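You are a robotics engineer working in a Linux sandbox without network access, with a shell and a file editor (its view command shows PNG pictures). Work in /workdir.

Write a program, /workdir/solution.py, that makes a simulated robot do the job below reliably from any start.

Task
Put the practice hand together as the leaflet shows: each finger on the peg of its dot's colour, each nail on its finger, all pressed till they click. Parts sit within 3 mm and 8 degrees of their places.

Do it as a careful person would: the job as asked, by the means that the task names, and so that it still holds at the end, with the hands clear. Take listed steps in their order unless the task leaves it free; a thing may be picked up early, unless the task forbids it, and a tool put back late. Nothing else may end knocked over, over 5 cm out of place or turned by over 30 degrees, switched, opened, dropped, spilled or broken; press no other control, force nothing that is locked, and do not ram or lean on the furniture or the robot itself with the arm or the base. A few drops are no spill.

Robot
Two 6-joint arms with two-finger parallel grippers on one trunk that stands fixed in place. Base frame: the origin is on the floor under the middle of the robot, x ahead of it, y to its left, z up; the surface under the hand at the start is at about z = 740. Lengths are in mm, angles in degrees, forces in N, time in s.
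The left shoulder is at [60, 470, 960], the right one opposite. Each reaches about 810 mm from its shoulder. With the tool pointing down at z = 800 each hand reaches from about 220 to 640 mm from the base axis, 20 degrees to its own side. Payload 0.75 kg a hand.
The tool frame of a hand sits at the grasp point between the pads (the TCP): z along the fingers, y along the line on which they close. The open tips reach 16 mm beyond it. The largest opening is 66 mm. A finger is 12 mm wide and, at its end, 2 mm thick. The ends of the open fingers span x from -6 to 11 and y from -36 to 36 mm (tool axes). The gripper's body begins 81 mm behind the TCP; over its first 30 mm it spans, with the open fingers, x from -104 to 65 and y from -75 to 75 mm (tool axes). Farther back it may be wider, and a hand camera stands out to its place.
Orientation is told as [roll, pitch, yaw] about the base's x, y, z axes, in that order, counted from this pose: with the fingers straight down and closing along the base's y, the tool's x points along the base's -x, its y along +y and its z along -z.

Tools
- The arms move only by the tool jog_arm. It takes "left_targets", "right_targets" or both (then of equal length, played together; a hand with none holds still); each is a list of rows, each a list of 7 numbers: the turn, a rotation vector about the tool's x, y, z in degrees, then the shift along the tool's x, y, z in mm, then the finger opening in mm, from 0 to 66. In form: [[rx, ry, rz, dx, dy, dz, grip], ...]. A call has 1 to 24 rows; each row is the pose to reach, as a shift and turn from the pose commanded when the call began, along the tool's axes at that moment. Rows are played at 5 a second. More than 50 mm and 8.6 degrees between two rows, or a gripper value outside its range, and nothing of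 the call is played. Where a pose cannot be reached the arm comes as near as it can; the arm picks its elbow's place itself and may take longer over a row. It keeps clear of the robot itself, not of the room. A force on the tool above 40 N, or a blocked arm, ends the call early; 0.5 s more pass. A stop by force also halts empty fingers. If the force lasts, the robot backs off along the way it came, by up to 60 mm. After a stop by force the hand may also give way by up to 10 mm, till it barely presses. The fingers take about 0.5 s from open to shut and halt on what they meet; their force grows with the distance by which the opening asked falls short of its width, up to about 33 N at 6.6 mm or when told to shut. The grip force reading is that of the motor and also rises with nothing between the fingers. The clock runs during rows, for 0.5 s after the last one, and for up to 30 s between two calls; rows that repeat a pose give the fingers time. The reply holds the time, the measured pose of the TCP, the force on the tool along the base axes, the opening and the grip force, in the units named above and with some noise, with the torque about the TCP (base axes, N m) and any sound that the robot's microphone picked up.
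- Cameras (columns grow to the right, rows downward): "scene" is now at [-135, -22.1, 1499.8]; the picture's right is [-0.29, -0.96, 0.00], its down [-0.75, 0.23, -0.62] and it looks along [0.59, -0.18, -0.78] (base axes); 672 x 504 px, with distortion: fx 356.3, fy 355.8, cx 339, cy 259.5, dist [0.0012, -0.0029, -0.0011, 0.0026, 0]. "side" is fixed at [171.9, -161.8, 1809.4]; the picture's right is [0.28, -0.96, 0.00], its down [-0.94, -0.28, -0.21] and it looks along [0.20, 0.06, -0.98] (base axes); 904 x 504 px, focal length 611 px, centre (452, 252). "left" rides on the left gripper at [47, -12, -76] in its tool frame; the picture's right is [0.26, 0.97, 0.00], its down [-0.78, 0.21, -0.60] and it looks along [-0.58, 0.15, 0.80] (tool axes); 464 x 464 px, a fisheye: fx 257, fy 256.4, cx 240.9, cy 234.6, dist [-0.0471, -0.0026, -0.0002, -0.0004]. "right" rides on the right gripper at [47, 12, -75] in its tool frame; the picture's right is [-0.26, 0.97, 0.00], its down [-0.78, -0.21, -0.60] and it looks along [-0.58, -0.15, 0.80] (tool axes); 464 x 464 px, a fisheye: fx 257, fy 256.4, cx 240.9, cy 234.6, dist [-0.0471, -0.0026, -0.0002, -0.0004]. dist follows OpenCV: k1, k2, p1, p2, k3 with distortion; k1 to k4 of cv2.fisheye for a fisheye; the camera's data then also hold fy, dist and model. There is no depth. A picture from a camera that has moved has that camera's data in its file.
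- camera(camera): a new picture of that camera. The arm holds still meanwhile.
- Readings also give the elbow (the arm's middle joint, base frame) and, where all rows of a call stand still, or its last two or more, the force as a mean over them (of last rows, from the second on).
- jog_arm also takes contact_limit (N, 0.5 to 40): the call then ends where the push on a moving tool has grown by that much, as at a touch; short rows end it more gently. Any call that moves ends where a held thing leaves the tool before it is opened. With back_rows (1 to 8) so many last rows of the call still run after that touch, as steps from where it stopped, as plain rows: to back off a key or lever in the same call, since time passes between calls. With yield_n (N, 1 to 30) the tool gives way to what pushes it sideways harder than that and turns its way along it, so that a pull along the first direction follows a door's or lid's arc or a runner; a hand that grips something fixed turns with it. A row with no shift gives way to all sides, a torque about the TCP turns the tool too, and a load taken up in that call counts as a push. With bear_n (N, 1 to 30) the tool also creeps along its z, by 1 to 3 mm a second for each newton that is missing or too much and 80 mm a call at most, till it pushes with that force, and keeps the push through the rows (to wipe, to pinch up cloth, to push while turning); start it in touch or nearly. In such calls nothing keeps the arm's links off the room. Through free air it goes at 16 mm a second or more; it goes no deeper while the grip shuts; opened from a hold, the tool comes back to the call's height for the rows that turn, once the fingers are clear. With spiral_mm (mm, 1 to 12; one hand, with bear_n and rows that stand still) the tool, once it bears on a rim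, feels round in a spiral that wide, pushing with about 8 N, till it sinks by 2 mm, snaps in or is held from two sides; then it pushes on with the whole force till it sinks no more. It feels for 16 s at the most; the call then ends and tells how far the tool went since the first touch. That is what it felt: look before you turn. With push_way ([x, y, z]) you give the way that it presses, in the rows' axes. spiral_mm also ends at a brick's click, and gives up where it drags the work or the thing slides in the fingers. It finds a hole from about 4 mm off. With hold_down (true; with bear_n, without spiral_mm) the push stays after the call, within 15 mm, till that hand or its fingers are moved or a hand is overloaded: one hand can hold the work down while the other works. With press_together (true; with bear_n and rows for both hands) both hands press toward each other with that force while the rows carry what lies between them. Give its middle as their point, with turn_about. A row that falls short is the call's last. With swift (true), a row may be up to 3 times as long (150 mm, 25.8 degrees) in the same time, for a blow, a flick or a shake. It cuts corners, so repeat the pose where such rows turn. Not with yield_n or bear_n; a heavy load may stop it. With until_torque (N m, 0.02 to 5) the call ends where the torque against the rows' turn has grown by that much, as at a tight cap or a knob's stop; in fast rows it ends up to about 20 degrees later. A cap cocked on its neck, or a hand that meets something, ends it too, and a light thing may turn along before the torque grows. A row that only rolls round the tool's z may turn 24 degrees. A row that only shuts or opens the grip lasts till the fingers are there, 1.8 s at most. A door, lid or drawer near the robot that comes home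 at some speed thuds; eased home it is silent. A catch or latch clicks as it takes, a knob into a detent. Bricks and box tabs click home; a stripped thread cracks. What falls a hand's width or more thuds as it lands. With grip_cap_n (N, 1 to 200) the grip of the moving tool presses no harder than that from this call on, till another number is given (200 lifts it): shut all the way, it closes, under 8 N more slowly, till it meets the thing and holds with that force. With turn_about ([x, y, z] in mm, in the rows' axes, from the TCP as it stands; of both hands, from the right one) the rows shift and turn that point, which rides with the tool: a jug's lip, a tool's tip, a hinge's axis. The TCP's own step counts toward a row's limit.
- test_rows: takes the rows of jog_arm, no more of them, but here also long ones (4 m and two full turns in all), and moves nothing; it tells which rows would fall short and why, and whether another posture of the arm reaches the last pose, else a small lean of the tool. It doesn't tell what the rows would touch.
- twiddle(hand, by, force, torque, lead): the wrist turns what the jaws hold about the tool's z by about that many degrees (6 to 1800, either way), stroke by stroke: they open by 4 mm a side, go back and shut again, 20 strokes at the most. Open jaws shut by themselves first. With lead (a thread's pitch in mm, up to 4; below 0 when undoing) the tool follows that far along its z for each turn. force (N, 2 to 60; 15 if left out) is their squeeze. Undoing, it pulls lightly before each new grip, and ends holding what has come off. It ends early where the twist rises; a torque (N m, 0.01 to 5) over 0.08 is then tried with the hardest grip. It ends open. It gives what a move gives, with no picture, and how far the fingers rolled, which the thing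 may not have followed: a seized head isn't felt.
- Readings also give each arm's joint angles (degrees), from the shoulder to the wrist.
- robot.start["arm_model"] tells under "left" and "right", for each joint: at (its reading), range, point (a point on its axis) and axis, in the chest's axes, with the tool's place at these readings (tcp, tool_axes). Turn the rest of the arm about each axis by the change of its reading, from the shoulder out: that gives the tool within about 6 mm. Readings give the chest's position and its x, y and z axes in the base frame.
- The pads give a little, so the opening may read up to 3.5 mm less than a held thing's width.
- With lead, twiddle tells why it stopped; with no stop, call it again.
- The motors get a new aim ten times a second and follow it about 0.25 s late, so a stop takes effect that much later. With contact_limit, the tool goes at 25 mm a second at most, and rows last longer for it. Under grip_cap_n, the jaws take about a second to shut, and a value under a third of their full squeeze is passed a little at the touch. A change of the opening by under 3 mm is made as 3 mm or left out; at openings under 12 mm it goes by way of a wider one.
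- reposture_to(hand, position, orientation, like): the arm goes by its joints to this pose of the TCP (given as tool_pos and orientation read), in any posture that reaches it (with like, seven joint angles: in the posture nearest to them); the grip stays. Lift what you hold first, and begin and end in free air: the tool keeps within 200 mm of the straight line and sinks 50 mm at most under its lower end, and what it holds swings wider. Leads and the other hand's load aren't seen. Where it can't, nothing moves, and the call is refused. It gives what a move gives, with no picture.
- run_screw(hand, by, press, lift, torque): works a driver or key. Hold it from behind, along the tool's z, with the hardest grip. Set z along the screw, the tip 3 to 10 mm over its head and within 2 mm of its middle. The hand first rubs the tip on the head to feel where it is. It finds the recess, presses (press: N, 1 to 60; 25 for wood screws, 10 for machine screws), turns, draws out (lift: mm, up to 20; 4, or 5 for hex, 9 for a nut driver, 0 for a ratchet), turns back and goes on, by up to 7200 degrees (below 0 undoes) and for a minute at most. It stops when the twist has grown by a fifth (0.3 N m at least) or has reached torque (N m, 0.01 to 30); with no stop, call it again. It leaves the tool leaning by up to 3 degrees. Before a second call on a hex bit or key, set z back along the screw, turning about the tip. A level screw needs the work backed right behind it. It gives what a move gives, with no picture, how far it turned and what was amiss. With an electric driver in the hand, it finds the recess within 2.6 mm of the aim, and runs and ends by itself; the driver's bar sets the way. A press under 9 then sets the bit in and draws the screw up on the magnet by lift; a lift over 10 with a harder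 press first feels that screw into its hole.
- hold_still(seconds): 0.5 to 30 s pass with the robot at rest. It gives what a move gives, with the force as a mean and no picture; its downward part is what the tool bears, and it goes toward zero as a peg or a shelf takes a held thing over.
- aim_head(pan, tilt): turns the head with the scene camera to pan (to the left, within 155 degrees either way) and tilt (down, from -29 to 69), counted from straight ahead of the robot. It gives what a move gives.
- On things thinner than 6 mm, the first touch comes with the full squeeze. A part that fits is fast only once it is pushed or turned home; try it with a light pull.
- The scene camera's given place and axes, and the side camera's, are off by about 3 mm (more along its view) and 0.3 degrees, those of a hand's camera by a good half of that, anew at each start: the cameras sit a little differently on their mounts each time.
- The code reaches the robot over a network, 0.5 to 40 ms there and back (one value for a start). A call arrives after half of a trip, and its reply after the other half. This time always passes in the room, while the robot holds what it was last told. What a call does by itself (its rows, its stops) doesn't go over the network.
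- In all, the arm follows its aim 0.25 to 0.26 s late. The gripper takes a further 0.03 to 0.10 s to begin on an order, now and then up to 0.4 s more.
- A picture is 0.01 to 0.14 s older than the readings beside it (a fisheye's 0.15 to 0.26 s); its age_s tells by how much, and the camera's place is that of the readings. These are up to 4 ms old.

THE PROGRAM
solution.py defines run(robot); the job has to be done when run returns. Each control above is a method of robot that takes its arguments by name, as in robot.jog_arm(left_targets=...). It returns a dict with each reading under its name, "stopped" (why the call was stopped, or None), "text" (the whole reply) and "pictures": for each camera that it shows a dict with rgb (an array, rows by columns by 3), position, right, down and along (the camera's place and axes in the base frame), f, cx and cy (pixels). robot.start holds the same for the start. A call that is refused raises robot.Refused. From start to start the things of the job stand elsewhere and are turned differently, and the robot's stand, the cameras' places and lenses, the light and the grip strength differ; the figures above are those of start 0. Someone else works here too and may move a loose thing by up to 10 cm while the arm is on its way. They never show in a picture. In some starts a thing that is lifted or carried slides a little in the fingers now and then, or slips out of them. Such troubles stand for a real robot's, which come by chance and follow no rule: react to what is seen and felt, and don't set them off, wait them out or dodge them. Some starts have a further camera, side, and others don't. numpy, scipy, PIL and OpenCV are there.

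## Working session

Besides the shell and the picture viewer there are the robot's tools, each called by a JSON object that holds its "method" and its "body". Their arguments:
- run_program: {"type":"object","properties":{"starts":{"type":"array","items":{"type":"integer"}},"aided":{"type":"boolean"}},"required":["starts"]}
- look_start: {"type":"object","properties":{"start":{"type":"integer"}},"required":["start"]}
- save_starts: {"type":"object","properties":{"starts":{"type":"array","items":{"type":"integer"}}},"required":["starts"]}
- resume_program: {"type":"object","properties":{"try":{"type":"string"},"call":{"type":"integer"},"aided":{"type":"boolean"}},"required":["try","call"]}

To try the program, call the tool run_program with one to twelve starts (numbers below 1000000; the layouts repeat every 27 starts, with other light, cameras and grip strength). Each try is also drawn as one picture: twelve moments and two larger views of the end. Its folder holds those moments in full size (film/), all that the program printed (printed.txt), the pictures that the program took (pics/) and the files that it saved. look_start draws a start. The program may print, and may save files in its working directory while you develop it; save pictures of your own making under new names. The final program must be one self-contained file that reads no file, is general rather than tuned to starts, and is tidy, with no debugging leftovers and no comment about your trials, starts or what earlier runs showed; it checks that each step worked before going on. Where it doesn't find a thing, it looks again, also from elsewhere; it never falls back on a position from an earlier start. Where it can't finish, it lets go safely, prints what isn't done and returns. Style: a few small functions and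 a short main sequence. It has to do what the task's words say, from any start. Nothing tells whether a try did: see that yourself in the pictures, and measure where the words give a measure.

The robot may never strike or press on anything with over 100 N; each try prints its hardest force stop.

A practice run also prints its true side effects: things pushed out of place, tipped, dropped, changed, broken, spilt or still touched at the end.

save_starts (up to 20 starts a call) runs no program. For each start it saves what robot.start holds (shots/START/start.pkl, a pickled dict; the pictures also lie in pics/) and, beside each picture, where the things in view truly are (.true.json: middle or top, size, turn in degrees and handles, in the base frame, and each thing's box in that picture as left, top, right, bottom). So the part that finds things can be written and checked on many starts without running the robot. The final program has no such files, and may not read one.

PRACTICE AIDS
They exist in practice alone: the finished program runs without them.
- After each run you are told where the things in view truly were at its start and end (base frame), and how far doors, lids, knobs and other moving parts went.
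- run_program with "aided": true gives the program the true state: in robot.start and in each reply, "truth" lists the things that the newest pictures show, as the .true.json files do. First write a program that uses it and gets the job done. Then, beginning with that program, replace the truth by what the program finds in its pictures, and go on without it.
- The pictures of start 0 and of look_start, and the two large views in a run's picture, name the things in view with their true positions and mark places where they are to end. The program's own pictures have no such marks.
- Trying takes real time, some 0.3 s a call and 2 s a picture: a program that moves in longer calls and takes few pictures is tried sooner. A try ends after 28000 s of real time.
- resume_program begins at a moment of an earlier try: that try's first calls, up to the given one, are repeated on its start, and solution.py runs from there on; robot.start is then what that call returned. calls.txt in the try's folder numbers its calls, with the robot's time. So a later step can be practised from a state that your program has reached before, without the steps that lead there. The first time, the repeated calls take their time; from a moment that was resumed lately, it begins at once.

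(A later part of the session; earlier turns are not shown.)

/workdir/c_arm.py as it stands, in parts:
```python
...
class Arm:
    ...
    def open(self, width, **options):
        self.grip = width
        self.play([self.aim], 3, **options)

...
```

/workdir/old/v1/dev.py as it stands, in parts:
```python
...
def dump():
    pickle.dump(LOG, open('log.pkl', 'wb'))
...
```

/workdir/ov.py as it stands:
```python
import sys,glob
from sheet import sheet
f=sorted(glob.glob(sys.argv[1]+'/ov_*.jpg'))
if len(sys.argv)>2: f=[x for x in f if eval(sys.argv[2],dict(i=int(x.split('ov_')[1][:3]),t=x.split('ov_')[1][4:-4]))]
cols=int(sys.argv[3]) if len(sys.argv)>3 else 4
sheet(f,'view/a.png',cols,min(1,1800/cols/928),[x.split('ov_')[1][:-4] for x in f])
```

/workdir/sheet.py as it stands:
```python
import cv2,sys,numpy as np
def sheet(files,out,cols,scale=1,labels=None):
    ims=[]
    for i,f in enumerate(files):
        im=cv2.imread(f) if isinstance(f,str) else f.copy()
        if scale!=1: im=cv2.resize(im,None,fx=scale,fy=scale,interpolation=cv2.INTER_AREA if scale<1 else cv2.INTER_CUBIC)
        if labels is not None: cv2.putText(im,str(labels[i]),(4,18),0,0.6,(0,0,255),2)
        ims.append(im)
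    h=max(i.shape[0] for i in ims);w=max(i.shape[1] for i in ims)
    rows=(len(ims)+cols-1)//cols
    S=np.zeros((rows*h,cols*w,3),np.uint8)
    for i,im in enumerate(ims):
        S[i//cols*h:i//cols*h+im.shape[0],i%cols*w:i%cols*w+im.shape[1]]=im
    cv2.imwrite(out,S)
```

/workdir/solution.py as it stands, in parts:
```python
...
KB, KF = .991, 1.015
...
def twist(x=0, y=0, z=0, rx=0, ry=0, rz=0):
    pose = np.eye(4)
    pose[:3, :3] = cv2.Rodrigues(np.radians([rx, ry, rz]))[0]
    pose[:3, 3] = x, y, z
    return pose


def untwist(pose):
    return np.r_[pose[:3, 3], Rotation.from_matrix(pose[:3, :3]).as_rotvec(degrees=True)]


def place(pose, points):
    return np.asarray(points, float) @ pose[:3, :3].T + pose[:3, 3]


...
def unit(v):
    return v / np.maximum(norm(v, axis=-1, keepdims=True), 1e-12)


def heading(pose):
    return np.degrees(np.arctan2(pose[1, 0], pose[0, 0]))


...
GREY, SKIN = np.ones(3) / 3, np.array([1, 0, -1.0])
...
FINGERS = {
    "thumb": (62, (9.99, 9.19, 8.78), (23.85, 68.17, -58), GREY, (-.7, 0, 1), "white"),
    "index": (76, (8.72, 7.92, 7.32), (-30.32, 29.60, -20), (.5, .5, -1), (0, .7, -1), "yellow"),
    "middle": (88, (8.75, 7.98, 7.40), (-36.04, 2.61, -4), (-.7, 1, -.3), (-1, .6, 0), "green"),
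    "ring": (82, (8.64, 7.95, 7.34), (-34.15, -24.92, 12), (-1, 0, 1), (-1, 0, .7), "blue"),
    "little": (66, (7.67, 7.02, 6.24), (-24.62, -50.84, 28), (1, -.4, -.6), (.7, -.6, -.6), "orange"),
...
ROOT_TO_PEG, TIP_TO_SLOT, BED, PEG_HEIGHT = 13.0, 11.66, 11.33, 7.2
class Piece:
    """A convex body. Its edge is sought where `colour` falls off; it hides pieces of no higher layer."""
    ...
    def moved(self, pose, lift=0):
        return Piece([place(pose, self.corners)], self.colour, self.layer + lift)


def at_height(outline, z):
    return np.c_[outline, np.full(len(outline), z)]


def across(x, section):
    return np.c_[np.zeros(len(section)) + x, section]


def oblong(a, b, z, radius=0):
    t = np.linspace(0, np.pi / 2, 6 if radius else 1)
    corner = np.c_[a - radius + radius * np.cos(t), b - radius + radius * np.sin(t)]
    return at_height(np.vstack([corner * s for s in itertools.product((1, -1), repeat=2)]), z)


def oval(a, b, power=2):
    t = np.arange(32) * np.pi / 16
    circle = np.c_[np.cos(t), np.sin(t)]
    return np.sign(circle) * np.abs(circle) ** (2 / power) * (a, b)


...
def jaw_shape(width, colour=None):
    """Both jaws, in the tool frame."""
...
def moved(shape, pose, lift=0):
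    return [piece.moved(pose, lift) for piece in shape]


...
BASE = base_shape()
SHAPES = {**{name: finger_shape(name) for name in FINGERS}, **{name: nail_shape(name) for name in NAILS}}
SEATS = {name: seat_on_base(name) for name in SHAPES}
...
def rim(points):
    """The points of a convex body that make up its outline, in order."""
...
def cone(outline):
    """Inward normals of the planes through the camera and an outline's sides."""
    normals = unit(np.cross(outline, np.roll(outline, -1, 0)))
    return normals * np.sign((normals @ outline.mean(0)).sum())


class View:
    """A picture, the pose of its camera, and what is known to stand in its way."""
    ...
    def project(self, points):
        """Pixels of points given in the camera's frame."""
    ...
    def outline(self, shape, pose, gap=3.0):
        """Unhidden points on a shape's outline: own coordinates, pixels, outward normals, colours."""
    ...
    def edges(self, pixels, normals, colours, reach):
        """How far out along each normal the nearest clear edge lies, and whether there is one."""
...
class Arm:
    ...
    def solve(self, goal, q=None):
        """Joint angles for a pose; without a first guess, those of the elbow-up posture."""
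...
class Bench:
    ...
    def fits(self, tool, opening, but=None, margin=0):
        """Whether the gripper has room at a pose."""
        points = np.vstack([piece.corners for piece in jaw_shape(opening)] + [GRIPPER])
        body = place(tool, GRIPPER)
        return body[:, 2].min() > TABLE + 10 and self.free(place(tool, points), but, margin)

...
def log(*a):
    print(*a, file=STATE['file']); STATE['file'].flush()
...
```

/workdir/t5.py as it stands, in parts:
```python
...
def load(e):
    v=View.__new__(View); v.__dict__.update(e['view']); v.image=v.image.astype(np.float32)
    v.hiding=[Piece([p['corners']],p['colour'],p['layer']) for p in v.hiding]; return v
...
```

View /workdir/view/a.png

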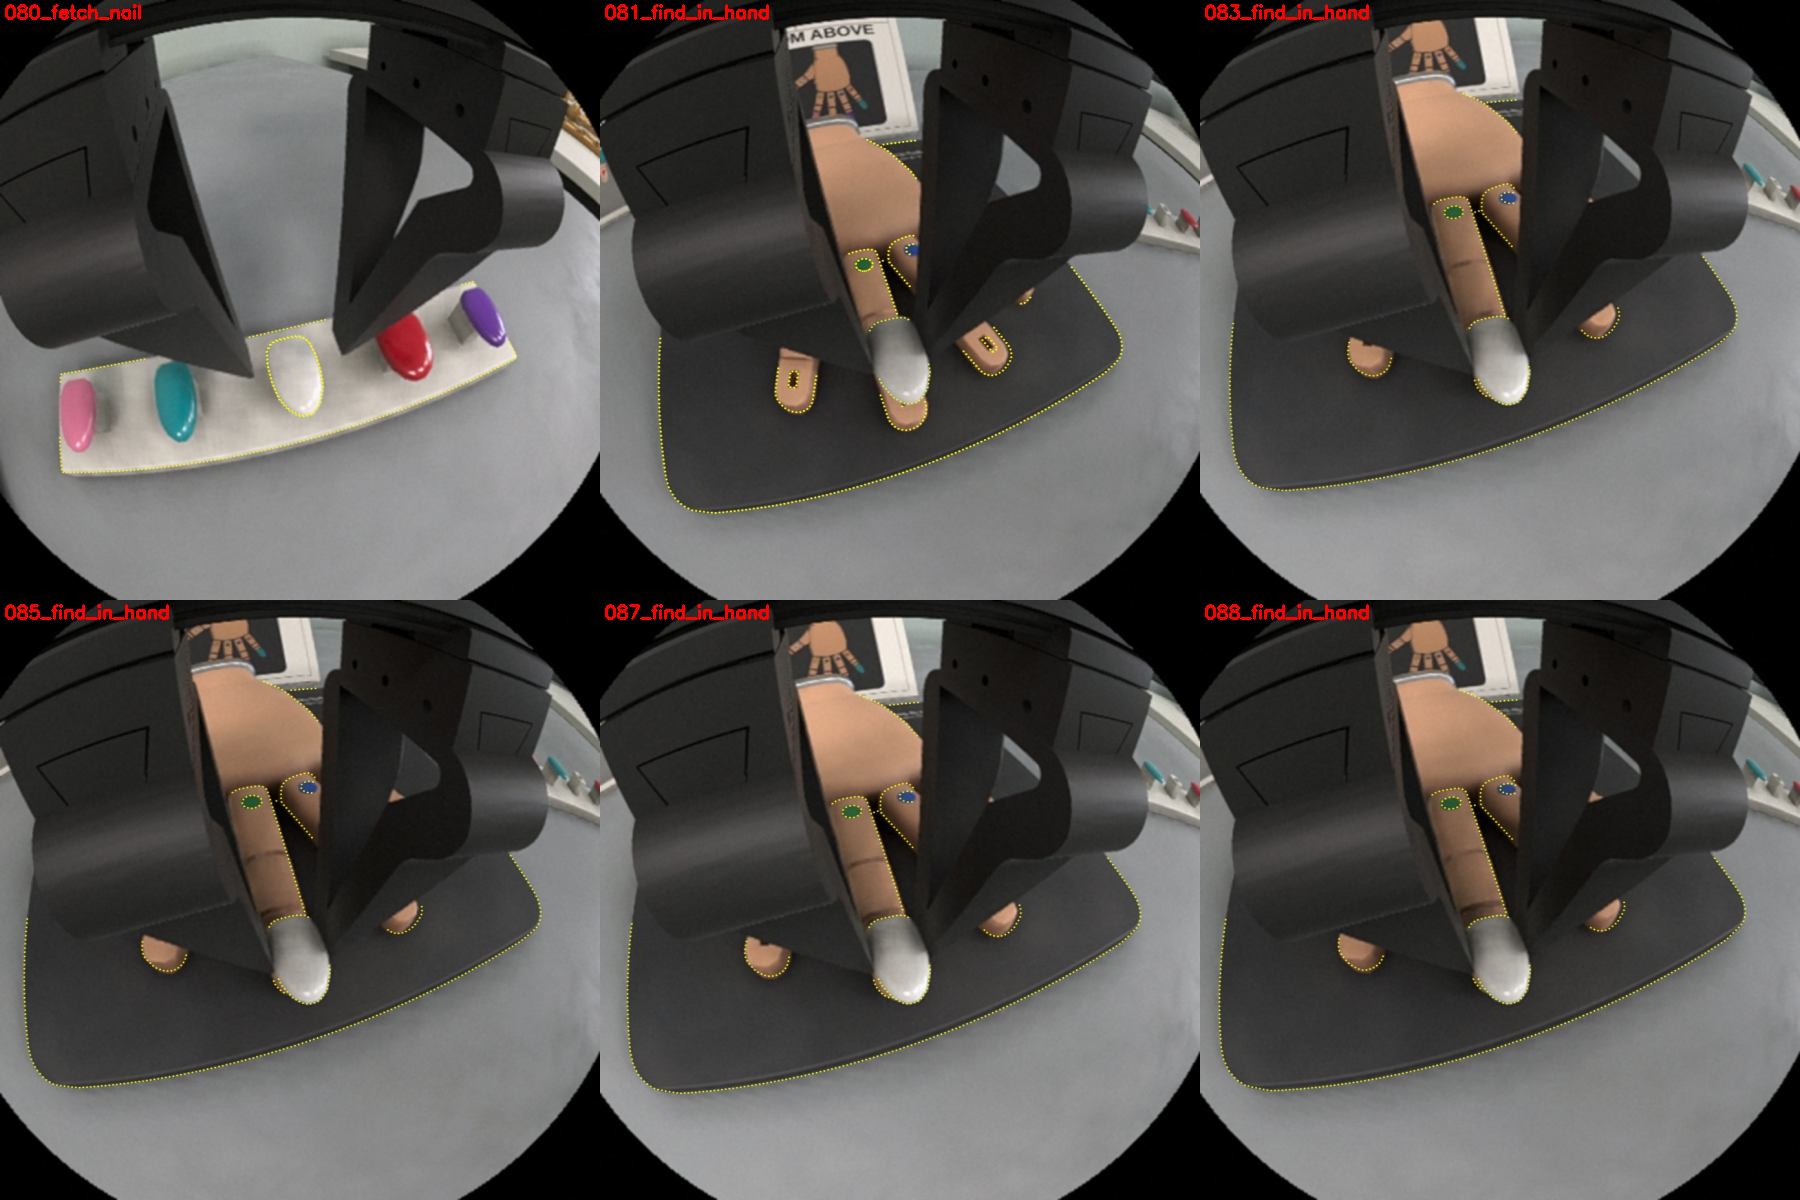

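```bash
cd /workdir && python3 - <<'E'
import json,glob
for s in (0,1,5,14):
    f=glob.glob(f'shots/{s}/**/*scene.true.json',recursive=True)[0]
    d=json.load(open(f))
    for t in (d if isinstance(d,list) else d.get('things',d)):
        print(s,{k:v for k,v in t.items() if k not in('box',)})
E
cat fit.py | sed -n 1,200p | grep -n "def " ; grep -h -- "->" runs/025_start{0,5,43}/log.txt | cut -c1-250
```

```text
0 {'name': 'practice thumb', 'centre': [382.0, 206.0, 748.0], 'size': [63.0, 50.0, 17.0], 'yaw': -125.0, 'tilt': 0, 'foot_top_z': [740.0, 757.0]}
0 {'name': 'red false nail', 'centre': [409.0, -522.0, 768.0], 'size': [27.0, 24.0, 11.0], 'yaw': -54.0, 'tilt': 0, 'foot_top_z': [763.0, 774.0]}
0 {'name': 'practice index finger', 'centre': [270.0, 56.0, 748.0], 'size': [42.0, 77.0, 17.0], 'yaw': -163.0, 'tilt': 0, 'foot_top_z': [740.0, 757.0]}
0 {'name': 'pink false nail', 'centre': [454.0, -412.0, 768.0], 'size': [19.0, 28.0, 11.0], 'yaw': -92.0, 'tilt': 0, 'foot_top_z': [763.0, 774.0]}
0 {'name': 'practice middle finger', 'centre': [381.0, 16.0, 748.0], 'size': [23.0, 89.0, 17.0], 'yaw': -10.0, 'tilt': 0, 'foot_top_z': [740.0, 757.0]}
0 {'name': 'white false nail', 'centre': [423.0, -486.0, 768.0], 'size': [17.0, 28.0, 11.0], 'yaw': -108.0, 'tilt': 0, 'foot_top_z': [763.0, 774.0]}
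0 {'name': 'practice ring finger', 'centre': [505.0, 28.0, 748.0], 'size': [33.0, 83.0, 17.0], 'yaw': 61.0, 'tilt': 0, 'foot_top_z': [740.0, 757.0]}
0 {'name': 'purple false nail', 'centre': [393.0, -559.0, 768.0], 'size': [17.0, 29.0, 11.0], 'yaw': -124.0, 'tilt': 0, 'foot_top_z': [763.0, 774.0]}
0 {'name': 'practice little finger', 'centre': [536.0, 139.0, 748.0], 'size': [44.0, 65.0, 17.0], 'yaw': 41.0, 'tilt': 0, 'foot_top_z': [740.0, 757.0]}
0 {'name': 'teal false nail', 'centre': [439.0, -448.0, 768.0], 'size': [20.0, 27.0, 11.0], 'yaw': -140.0, 'tilt': 0, 'foot_top_z': [763.0, 774.0]}
0 {'name': 'practice hand base', 'centre': [470.0, -200.0, 766.0], 'size': [250.0, 250.0, 53.0], 'yaw': -90.0, 'tilt': 0, 'foot_top_z': [740.0, 793.0]}
0 {'name': 'practice hand leaflet', 'centre': [727.0, -102.0, 873.0], 'size': [420.0, 193.0, 265.0], 'yaw': -89.0, 'tilt': 0, 'foot_top_z': [740.0, 1005.0]}
1 {'name': 'practice thumb', 'centre': [248.0, 152.0, 748.0], 'size': [63.0, 50.0, 17.0], 'yaw': -140.0, 'tilt': 0, 'foot_top_z': [740.0, 757.0]}
1 {'name': 'red false nail', 'centre': [415.0, -537.0, 768.0], 'size': [27.0, 24.0, 11.0], 'yaw': 4.0, 'tilt': 0, 'foot_top_z': [763.0, 774.0]}
1 {'name': 'practice index finger', 'centre': [509.0, -42.0, 748.0], 'size': [42.0, 77.0, 17.0], 'yaw': 111.0, 'tilt': 0, 'foot_top_z': [740.0, 757.0]}
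1 {'name': 'pink false nail', 'centre': [346.0, -441.0, 768.0], 'size': [19.0, 28.0, 11.0], 'yaw': -34.0, 'tilt': 0, 'foot_top_z': [763.0, 774.0]}
1 {'name': 'practice middle finger', 'centre': [377.0, 195.0, 748.0], 'size': [23.0, 89.0, 17.0], 'yaw': -28.0, 'tilt': 0, 'foot_top_z': [740.0, 757.0]}
1 {'name': 'white false nail', 'centre': [392.0, -506.0, 768.0], 'size': [17.0, 28.0, 11.0], 'yaw': -50.0, 'tilt': 0, 'foot_top_z': [763.0, 774.0]}
1 {'name': 'practice ring finger', 'centre': [527.0, 46.0, 748.0], 'size': [33.0, 83.0, 17.0], 'yaw': 56.0, 'tilt': 0, 'foot_top_z': [740.0, 757.0]}
1 {'name': 'purple false nail', 'centre': [438.0, -570.0, 768.0], 'size': [17.0, 29.0, 11.0], 'yaw': -66.0, 'tilt': 0, 'foot_top_z': [763.0, 774.0]}
1 {'name': 'practice little finger', 'centre': [408.0, -17.0, 748.0], 'size': [44.0, 65.0, 17.0], 'yaw': 29.0, 'tilt': 0, 'foot_top_z': [740.0, 757.0]}
1 {'name': 'teal false nail', 'centre': [368.0, -472.0, 768.0], 'size': [20.0, 27.0, 11.0], 'yaw': -82.0, 'tilt': 0, 'foot_top_z': [763.0, 774.0]}
1 {'name': 'practice hand base', 'centre': [370.0, -250.0, 766.0], 'size': [250.0, 250.0, 53.0], 'yaw': -90.0, 'tilt': 0, 'foot_top_z': [740.0, 793.0]}
1 {'name': 'practice hand leaflet', 'centre': [635.0, -373.0, 873.0], 'size': [420.0, 193.0, 265.0], 'yaw': -97.0, 'tilt': 0, 'foot_top_z': [740.0, 1005.0]}
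5 {'name': 'practice thumb', 'centre': [621.0, -66.0, 748.0], 'size': [63.0, 50.0, 17.0], 'yaw': -143.0, 'tilt': 0, 'foot_top_z': [740.0, 757.0]}
5 {'name': 'red false nail', 'centre': [474.0, -668.0, 768.0], 'size': [27.0, 24.0, 11.0], 'yaw': -23.0, 'tilt': 0, 'foot_top_z': [763.0, 774.0]}
5 {'name': 'practice index finger', 'centre': [337.0, 158.0, 748.0], 'size': [42.0, 77.0, 17.0], 'yaw': 89.0, 'tilt': 0, 'foot_top_z': [740.0, 757.0]}
5 {'name': 'pink false nail', 'centre': [454.0, -551.0, 768.0], 'size': [19.0, 28.0, 11.0], 'yaw': -61.0, 'tilt': 0, 'foot_top_z': [763.0, 774.0]}
5 {'name': 'practice middle finger', 'centre': [516.0, -98.0, 748.0], 'size': [23.0, 89.0, 17.0], 'yaw': 58.0, 'tilt': 0, 'foot_top_z': [740.0, 757.0]}
5 {'name': 'white false nail', 'centre': [466.0, -630.0, 768.0], 'size': [17.0, 28.0, 11.0], 'yaw': -77.0, 'tilt': 0, 'foot_top_z': [763.0, 774.0]}
5 {'name': 'practice ring finger', 'centre': [378.0, 27.0, 748.0], 'size': [33.0, 83.0, 17.0], 'yaw': -77.0, 'tilt': 0, 'foot_top_z': [740.0, 757.0]}
5 {'name': 'purple false nail', 'centre': [479.0, -708.0, 768.0], 'size': [17.0, 29.0, 11.0], 'yaw': -93.0, 'tilt': 0, 'foot_top_z': [763.0, 774.0]}
5 {'name': 'practice little finger', 'centre': [295.0, -124.0, 748.0], 'size': [44.0, 65.0, 17.0], 'yaw': 64.0, 'tilt': 0, 'foot_top_z': [740.0, 757.0]}
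5 {'name': 'teal false nail', 'centre': [461.0, -589.0, 768.0], 'size': [20.0, 27.0, 11.0], 'yaw': -109.0, 'tilt': 0, 'foot_top_z': [763.0, 774.0]}
5 {'name': 'practice hand base', 'centre': [470.0, -300.0, 766.0], 'size': [250.0, 250.0, 53.0], 'yaw': -90.0, 'tilt': 0, 'foot_top_z': [740.0, 793.0]}
5 {'name': 'practice hand leaflet', 'centre': [798.0, -380.0, 873.0], 'size': [420.0, 193.0, 265.0], 'yaw': -86.0, 'tilt': 0, 'foot_top_z': [740.0, 1005.0]}
5 {'name': 'nail holder', 'centre': [472.0, -629.0, 755.0], 'size': [210.0, 48.0, 30.0], 'yaw': -81.0, 'tilt': 0, 'foot_top_z': [740.0, 770.0]}
14 {'name': 'practice thumb', 'centre': [319.0, 147.0, 748.0], 'size': [63.0, 50.0, 17.0], 'yaw': -127.0, 'tilt': 0, 'foot_top_z': [740.0, 757.0]}
14 {'name': 'red false nail', 'centre': [604.0, -588.0, 768.0], 'size': [27.0, 24.0, 11.0], 'yaw': -4.0, 'tilt': 0, 'foot_top_z': [763.0, 774.0]}
14 {'name': 'practice index finger', 'centre': [510.0, 158.0, 748.0], 'size': [42.0, 77.0, 17.0], 'yaw': -20.0, 'tilt': 0, 'foot_top_z': [740.0, 757.0]}
14 {'name': 'pink false nail', 'centre': [548.0, -483.0, 768.0], 'size': [19.0, 28.0, 11.0], 'yaw': -42.0, 'tilt': 0, 'foot_top_z': [763.0, 774.0]}
14 {'name': 'practice middle finger', 'centre': [516.0, -26.0, 748.0], 'size': [23.0, 89.0, 17.0], 'yaw': 149.0, 'tilt': 0, 'foot_top_z': [740.0, 757.0]}
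14 {'name': 'white false nail', 'centre': [584.0, -554.0, 768.0], 'size': [17.0, 28.0, 11.0], 'yaw': -58.0, 'tilt': 0, 'foot_top_z': [763.0, 774.0]}
14 {'name': 'practice ring finger', 'centre': [360.0, 41.0, 748.0], 'size': [33.0, 83.0, 17.0], 'yaw': 110.0, 'tilt': 0, 'foot_top_z': [740.0, 757.0]}
14 {'name': 'purple false nail', 'centre': [621.0, -624.0, 768.0], 'size': [17.0, 29.0, 11.0], 'yaw': -74.0, 'tilt': 0, 'foot_top_z': [763.0, 774.0]}
14 {'name': 'practice little finger', 'centre': [330.0, -176.0, 748.0], 'size': [44.0, 65.0, 17.0], 'yaw': -49.0, 'tilt': 0, 'foot_top_z': [740.0, 757.0]}
14 {'name': 'teal false nail', 'centre': [566.0, -517.0, 768.0], 'size': [20.0, 27.0, 11.0], 'yaw': -90.0, 'tilt': 0, 'foot_top_z': [763.0, 774.0]}
14 {'name': 'practice hand base', 'centre': [520.0, -250.0, 766.0], 'size': [250.0, 250.0, 53.0], 'yaw': -90.0, 'tilt': 0, 'foot_top_z': [740.0, 793.0]}
3:def Rz(a): return rotv([0,0,np.radians(a)])
4:def twist(v): return T(rotv(v[3:]),v[:3])
6:    def __init__(s,V,w=None,layer=1,name=''):
8:def rim(V,M):
11:def unit(v): return v/np.maximum(np.linalg.norm(v,axis=-1,keepdims=True),1e-12)
12:def samples(p,scene,gap=3.0,margin=2.0):
32:def profile(im,uv,nr,r):
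36:def edges(im,uv,nr,w,r):
42:def prep(p):
48:def measure(p,scene,r,gap=3.0,thr=5):
55:def pts(V,m): return V[m['i']]*(1-m['f'])+V[m['j']]*m['f']
56:def resid(p,M,X,uv,n): return ((proj(p,ap(M,X))-uv)*n).sum(1)
57:def posejac(p,M,X,uv,n):
62:def fitpose(p,pieces,M,others=(),sig=(20,20,20,.2,.2,.2),radii=(12,8,5,3,2,2)):
73:def draw(p,scene,s=2,r=2,flip=True,box=None):
84:def bundle(views,build,par,free,iters=4,rad=2,sig=None,verbose=True,extra=None):
   -> True [('practice thumb', [486.0, -120.0, 762.0], -91.0, 0), ('practice hand base', [470.0, -200.0, 766.0], -90.0, 0)]
   -> True [('practice index finger', [419.0, -164.0, 762.0], -90.0, 0), ('practice hand base', [470.0, -200.0, 766.0], -90.0, 0)]
   -> True [('practice middle finger', [406.0, -196.0, 762.0], -90.0, 0), ('practice hand base', [470.0, -200.0, 766.0], -90.0, 0)]
   -> True [('practice ring finger', [412.0, -229.0, 762.0], -90.0, 0), ('practice hand base', [470.0, -200.0, 766.0], -90.0, 0)]
   -> True [('practice little finger', [431.0, -258.0, 762.0], -90.0, 0), ('practice hand base', [470.0, -200.0, 766.0], -90.0, 0)]
   -> True [('practice thumb', [486.0, -220.0, 762.0], -90.0, 0), ('practice hand base', [470.0, -300.0, 766.0], -90.0, 0)]
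   -> True [('practice index finger', [419.0, -263.0, 762.0], -90.0, 0), ('practice hand base', [470.0, -300.0, 766.0], -90.0, 0)]
   -> True [('practice middle finger', [406.0, -296.0, 762.0], -90.0, 0), ('practice hand base', [470.0, -300.0, 766.0], -90.0, 0)]
   -> True [('practice ring finger', [412.0, -329.0, 762.0], -90.0, 0), ('practice hand base', [470.0, -300.0, 766.0], -90.0, 0)]
   -> True [('practice little finger', [431.0, -357.0, 762.0], -90.0, 0), ('practice hand base', [470.0, -300.0, 766.0], -90.0, 0)]
   -> True [('practice thumb', [436.0, -220.0, 762.0], -91.0, 0), ('practice hand base', [420.0, -300.0, 766.0], -90.0, 0)]
   -> True [('practice index finger', [369.0, -263.0, 762.0], -91.0, 0), ('practice hand base', [420.0, -300.0, 766.0], -90.0, 0)]
   -> True [('practice middle finger', [356.0, -296.0, 762.0], -90.0, 0), ('practice hand base', [420.0, -300.0, 766.0], -90.0, 0)]
   -> True [('practice ring finger', [362.0, -329.0, 762.0], -90.0, 0), ('practice hand base', [420.0, -300.0, 766.0], -90.0, 0)]
   -> True [('practice little finger', [381.0, -358.0, 762.0], -90.0, 0), ('practice hand base', [420.0, -300.0, 766.0], -90.0, 0)]
```

```bash
cd /workdir && python3 ov.py runs/025_start5 'i in (74,76,80)' 3 && cp view/a.png view/b.png && python3 ov.py runs/025_start47 'i in (18,23,26)' 3 && python3 -c "
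import cv2,numpy as np
a,b=cv2.imread('view/a.png'),cv2.imread('view/b.png');cv2.imwrite('view/a.png',np.vstack([b,a]))"
```

```text
(no output)
```

View /workdir/view/a.png

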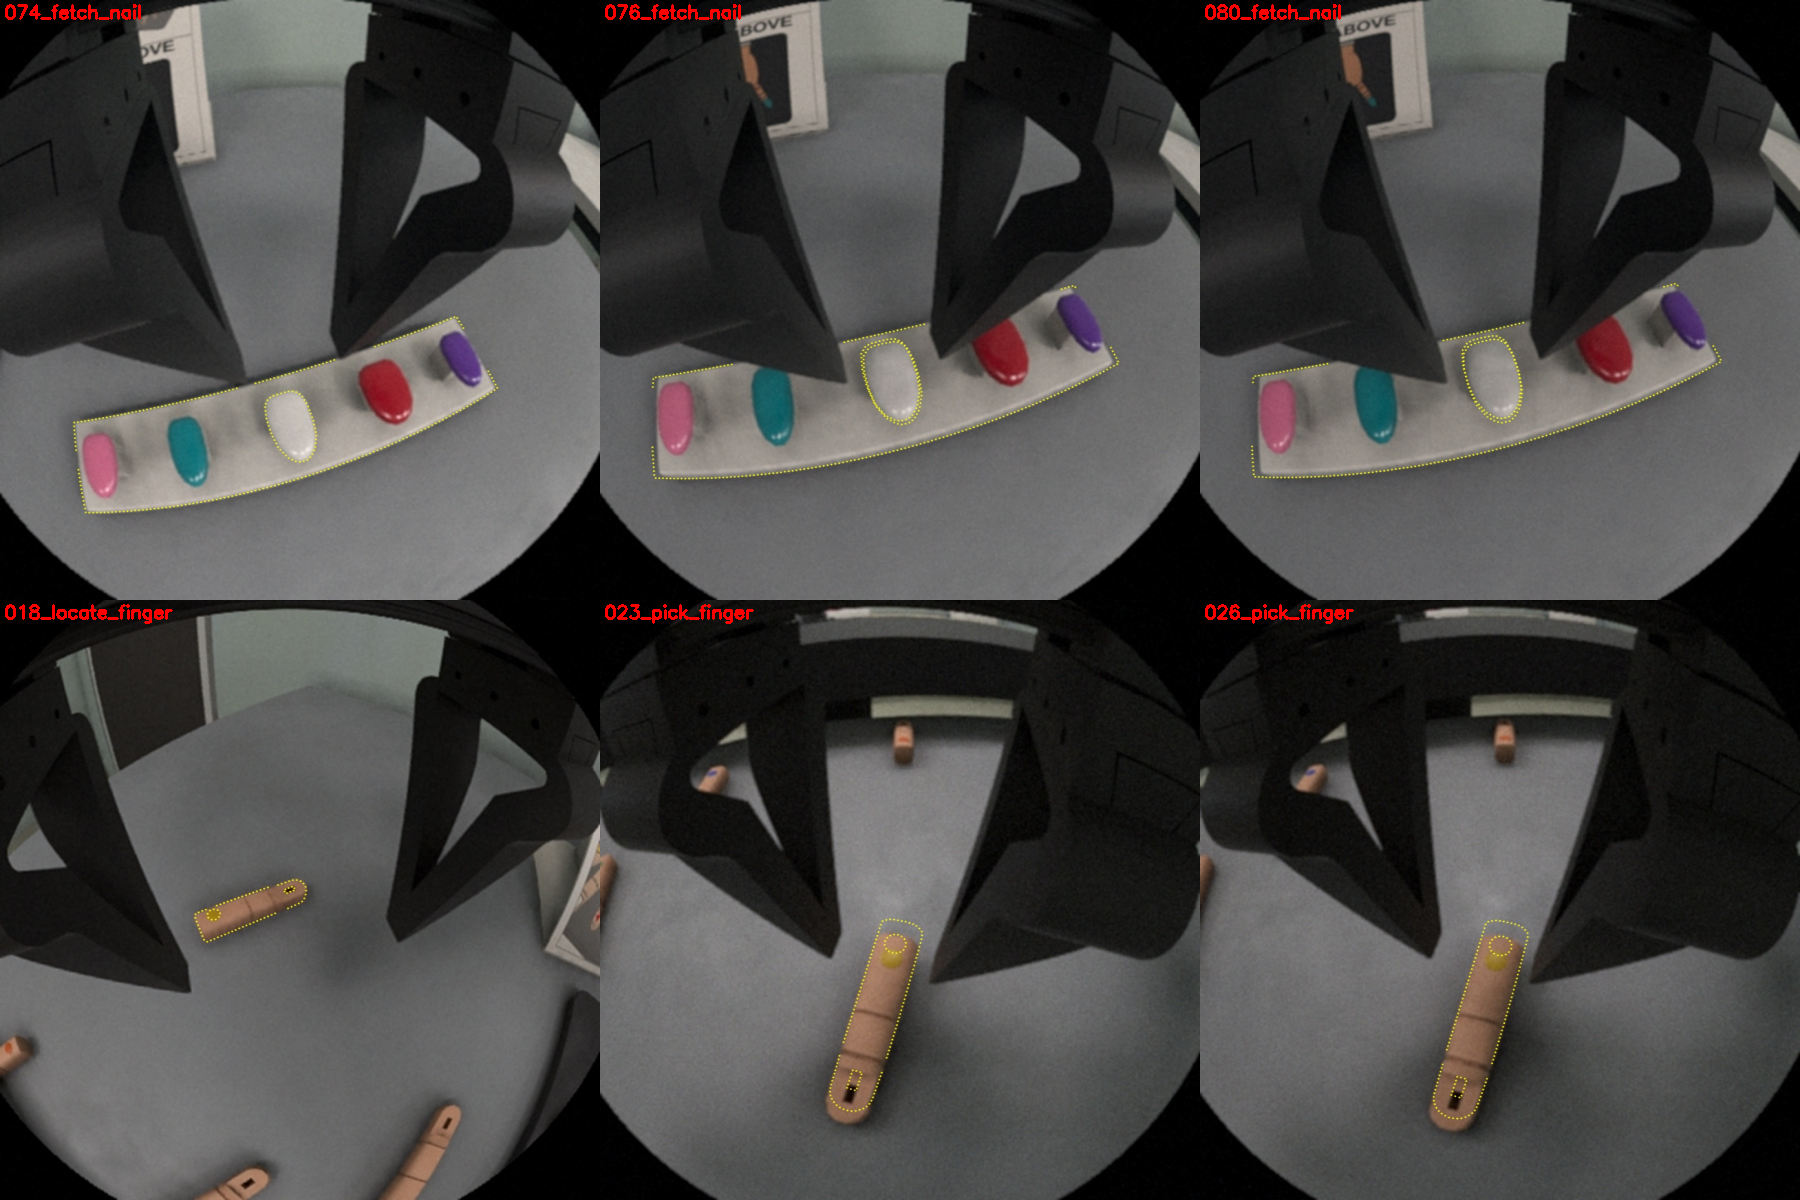

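```bash
cd /workdir && cat > ba.py <<'E'
from solution import *
import solution as S, pickle, glob, sys
np.set_printoptions(precision=2, suppress=True, linewidth=200)
def load(e):
    v=View.__new__(View); v.__dict__.update(e['view']); v.image=v.image.astype(np.float32)
    v.hiding=moved(jaw_shape(e['tool'][2]),e['tool'][1]) if e.get('tool') else []
    return v
def unproject(v,px,guess):
    r=unit(guess)
    for _ in range(3):
        a=unit(np.cross(r,(0,1,.1)));b=np.cross(r,a);p=v.project(r)
        J=np.stack([(v.project(r+1e-4*a)-p)/1e-4,(v.project(r+1e-4*b)-p)/1e-4],-1)
        d=np.linalg.solve(J,(px-p)[...,None])[...,0];r=unit(r+d[:,:1]*a+d[:,1:]*b)
    return r
def measure(v,shape,pose,reach):
    tagged=[Piece([p.corners],None if p.colour is None else (k,0,0),p.layer) for k,p in enumerate(shape)]
    pts,px,nr,tag=v.outline(tagged,pose,2.5)
    ks=tag[:,0].astype(int)
    if not len(ks): return {}
    off,clear=v.edges(px,nr,np.array([shape[k].colour for k in ks]),reach)
    rays=unproject(v,px+off[:,None]*nr,place(inv(v.pose)@pose,pts))
    return {k:rays[clear&(ks==k)] for k in set(ks[clear])}
def res(piece,M,rays): return (rays@cone(rim(place(M,piece.corners))).T).min(1)*257
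def bundle(obs,build,par,sig,iters=4,reach=2):
    """obs: dicts view,key,pose,doubt ; build(par)->{key:shape}"""
    free=list(sig);p0=dict(par);par=dict(par)
    for it in range(iters):
        cur=build(par);per=[build({**par,f:par[f]+.02}) for f in free]
        H=np.diag([1/sig[f]**2 for f in free]);g=H@[par[f]-p0[f] for f in free];back=[];allr=[]
        for o in obs:
            v,shape=o['view'],cur(o['key']);v.hiding=o['hiding'];m=measure(v,shape,o['pose'],reach);M=inv(v.pose)@o['pose']
            if not m: continue
            r=np.concatenate([res(shape[k],M,m[k]) for k in m])
            A=np.array([np.concatenate([res(shape[k],M@twist(*d),m[k]) for k in m])-r for d in np.eye(6)*.02]).T/.02
            B=np.zeros((len(r),len(free)))
            for j,b in enumerate(per):
                sh=b(o['key']);i=0
                for k in m:
                    n=len(m[k])
                    if np.abs(sh[k].corners-shape[k].corners).max()>1e-9: B[i:i+n,j]=(res(sh[k],M,m[k])-r[i:i+n])/.02
                    i+=n
            w=1/(1+(r/.4)**2)
            o.setdefault('prior',o['pose']);F=np.diag(1/np.square(o['doubt']))
            U=(A.T*w)@A+F;W=(A.T*w)@B;a=(A.T*w)@r+F@untwist(inv(o['prior'])@o['pose'])
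            H+=(B.T*w)@B-W.T@np.linalg.solve(U,W);g+=(B.T*w)@r-W.T@np.linalg.solve(U,a);back.append((o,U,W,a));allr.append(r)
        d=-np.linalg.solve(H,g)
        for f,x in zip(free,d): par[f]+=x
        for o,U,W,a in back: o['pose']=o['pose']@twist(*-np.linalg.solve(U,a+W@d))
        allr=np.concatenate(allr);print('it',it,'n',len(allr),'med',np.median(np.abs(allr)).round(3),'in',(np.abs(allr)<.5).mean().round(3),'step',np.abs(d).max().round(2),flush=True)
    sd=np.sqrt(np.diag(inv(H)))
    for f,s in zip(free,sd): print(f'{f} {p0[f]:.2f} -> {par[f]:.2f} ±{s:.2f}')
    return par
E
cat > t9.py <<'E'
from ba import *
par=dict(h0=16.73*KF,h1=15.21*KF,bed=BED*KF,hd=16.94*KF,z=1.5,step=20*KF,slot_a=3.49*KF,slot_b=1.63*KF,dot_r=4.06,peg_a=10.7*KB,peg_b=2.64*KB,peg_h=7.2*KB,inset=1.55)
sig={k:1 for k in par}
for n,(L,(r,b,t),*_) in FINGERS.items():
    s=SEATS[n]
    new={'L':L*KF,'r':r*KF,'b':b*KF,'t':t*KF,'slot':TIP_TO_SLOT*KF,'dot':11.53*KF,'x':s[0,3],'y':s[1,3],'yaw':heading(s),'px':0,'py':0,'dz':0}
    par.update({n+'.'+k:v for k,v in new.items()});sig.update({n+'.'+k:(.3 if k=='dz' else 1) for k in new})
def fshape(P,name):
    length,root,bed,tip=[P[name+'.'+k] for k in 'Lrbt'];t=np.linspace(-np.pi/2,np.pi/2,13);B=P['bed']
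    def ring(x,a,h,i=0): return across(x,oval(a-i,h/2-i,3.36)+(0,h/2))
    def plan(k,z):
        end=np.c_[-length+tip*(.954-(k-.046)*np.cos(t)),tip*k*np.sin(t)]
        return at_height(np.vstack([end,[(22-length,bed*k),(22-length,-bed*k)]]),z)
    return [Piece([ring(0,root,P['h0'],P['inset']),ring(-1.5,root,P['h0']),ring(P['step']-length,bed,P['h1'])],SKIN),
      Piece([plan(.6,0),plan(.9,1.5),plan(1,5),plan(1,B-1.44),plan(.915,B)],SKIN),
      Piece([at_height(oval(P['dot_r'],P['dot_r'])-(P[name+'.dot'],0),P['hd'])],FINGERS[name][4],1.5),
      Piece([oblong(P['slot_a'],P['slot_b'],B)+(P[name+'.slot']-length,0,0)],-GREY,1.5)]
def build(P):
    F={n:fshape(P,n) for n in FINGERS};seat={n:twist(P[n+'.x'],P[n+'.y'],P['z']+P[n+'.dz'],rz=P[n+'.yaw']) for n in FINGERS}
    base=BASE[:5]+[Piece([oblong(P['peg_a'],P['peg_b'],0),oblong(P['peg_a'],P['peg_b'],P['peg_h'])],FINGERS[n][3]).moved(twist(P[n+'.x'],P[n+'.y'],rz=P[n+'.yaw'])@twist(-14.9+P[n+'.px'],P[n+'.py'])) for n in FINGERS]
    on={n:moved(F[n],seat[n],1) for n in FINGERS}
    return lambda key: F[key] if isinstance(key,str) else base+[p for n in key for p in on[n]]
obs=[]
for d in sorted(glob.glob('runs/025_*')):
    for e in pickle.load(open(d+'/log.pkl','rb')):
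        if not e.get('tool') or e['tag'] in('__init__','fetch_nail','locate_finger'): continue
        v=load(e);hid=v.hiding;fits=e['fits']
        if e['tag']=='pick_finger' and fits[-1][4]>.8: obs.append(dict(view=v,hiding=hid,key=fits[-1][1],pose=fits[-1][3],doubt=(5,5,5,.3,.3,5)))
        if e['tag'] in('calibrate','main') and fits[-1][4]>.7: obs.append(dict(view=v,hiding=hid,key=tuple(e['mounted']),pose=fits[-1][3],doubt=(5,5,5,2,2,2)))
        if e['tag']=='find_seat': obs.append(dict(view=v,hiding=hid,key=tuple(e['mounted'])+(fits[-1][1],),pose=fits[-2][3],doubt=(5,5,5,2,2,2)))
        if e['tag']=='find_in_hand' and fits[0][1] in FINGERS:
            obs.append(dict(view=v,hiding=hid+moved(SHAPES[fits[0][1]],fits[0][3],3),key=tuple(e['mounted']),pose=fits[-1][3],doubt=(5,5,5,2,2,2)))
print(len(obs))
par=bundle(obs,build,par,sig,5)
pickle.dump(par,open('ba_hand.pkl','wb'))
E
time python3 t9.py
```

```text
194
it 0 n 75069 med 0.185 in 0.79 step 0.9
it 1 n 75424 med 0.157 in 0.852 step 0.29
it 2 n 75596 med 0.151 in 0.871 step 0.3
it 3 n 75764 med 0.151 in 0.877 step 0.25
it 4 n 75777 med 0.15 in 0.882 step 0.14
h0 16.98 -> 17.68 ±0.08
h1 15.44 -> 15.10 ±0.08
bed 11.50 -> 11.57 ±0.04
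hd 17.19 -> 17.02 ±0.06
z 1.50 -> 0.90 ±0.14
step 20.30 -> 18.94 ±0.91
slot_a 3.54 -> 3.62 ±0.02
slot_b 1.65 -> 1.73 ±0.01
dot_r 4.06 -> 4.07 ±0.01
peg_a 10.60 -> 10.43 ±0.03
peg_b 2.62 -> 2.42 ±0.03
peg_h 7.14 -> 7.93 ±0.08
inset 1.55 -> 1.21 ±0.08
thumb.L 62.93 -> 63.03 ±0.10
thumb.r 10.14 -> 10.37 ±0.04
thumb.b 9.33 -> 9.46 ±0.04
thumb.t 8.91 -> 9.08 ±0.04
thumb.slot 11.83 -> 12.15 ±0.06
thumb.dot 11.70 -> 10.81 ±0.08
thumb.x 31.19 -> 30.97 ±0.09
thumb.y 54.71 -> 54.77 ±0.08
thumb.yaw -58.20 -> -58.60 ±0.07
thumb.px 0.00 -> 0.64 ±0.16
thumb.py 0.00 -> 0.37 ±0.12
thumb.dz 0.00 -> 0.10 ±0.15
index.L 77.14 -> 76.81 ±0.08
index.r 8.85 -> 9.07 ±0.03
index.b 8.04 -> 8.16 ±0.03
index.t 7.43 -> 7.67 ±0.03
index.slot 11.83 -> 12.07 ±0.04
index.dot 11.70 -> 10.59 ±0.08
index.x -16.06 -> -16.33 ±0.07
index.y 24.19 -> 24.35 ±0.04
index.yaw -20.10 -> -20.26 ±0.03
index.px 0.00 -> 0.49 ±0.11
index.py 0.00 -> -0.14 ±0.06
index.dz 0.00 -> -0.03 ±0.14
middle.L 89.32 -> 88.73 ±0.08
middle.r 8.88 -> 9.11 ±0.02
middle.b 8.10 -> 8.22 ±0.02
middle.t 7.51 -> 7.69 ±0.03
middle.slot 11.83 -> 12.16 ±0.04
middle.dot 11.70 -> 10.47 ±0.08
middle.x -20.86 -> -21.18 ±0.07
middle.y 1.50 -> 1.72 ±0.03
middle.yaw -4.10 -> -3.64 ±0.03
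middle.px 0.00 -> 0.51 ±0.10
middle.py 0.00 -> -0.08 ±0.05
middle.dz 0.00 -> -0.09 ±0.14
ring.L 83.23 -> 81.94 ±0.09
ring.r 8.77 -> 8.84 ±0.03
ring.b 8.07 -> 8.00 ±0.02
ring.t 7.45 -> 7.47 ±0.03
ring.slot 11.83 -> 11.97 ±0.06
ring.dot 11.70 -> 10.61 ±0.08
ring.x -19.26 -> -19.42 ±0.08
ring.y -21.65 -> -21.33 ±0.04
ring.yaw 11.90 -> 11.84 ±0.03
ring.px 0.00 -> 0.36 ±0.10
ring.py 0.00 -> -0.43 ±0.06
ring.dz 0.00 -> -0.11 ±0.14
little.L 66.99 -> 66.79 ±0.11
little.r 7.79 -> 7.94 ±0.04
little.b 7.13 -> 7.25 ±0.04
little.t 6.33 -> 6.57 ±0.05
little.slot 11.83 -> 11.88 ±0.08
little.dot 11.70 -> 10.77 ±0.09
little.x -11.22 -> -11.57 ±0.09
little.y -43.43 -> -42.97 ±0.06
little.yaw 27.90 -> 28.24 ±0.06
little.px 0.00 -> 0.35 ±0.12
little.py 0.00 -> -0.45 ±0.06
little.dz 0.00 -> 0.08 ±0.14
real	0m29.501s
user	0m54.864s
sys	0m0.859s
```

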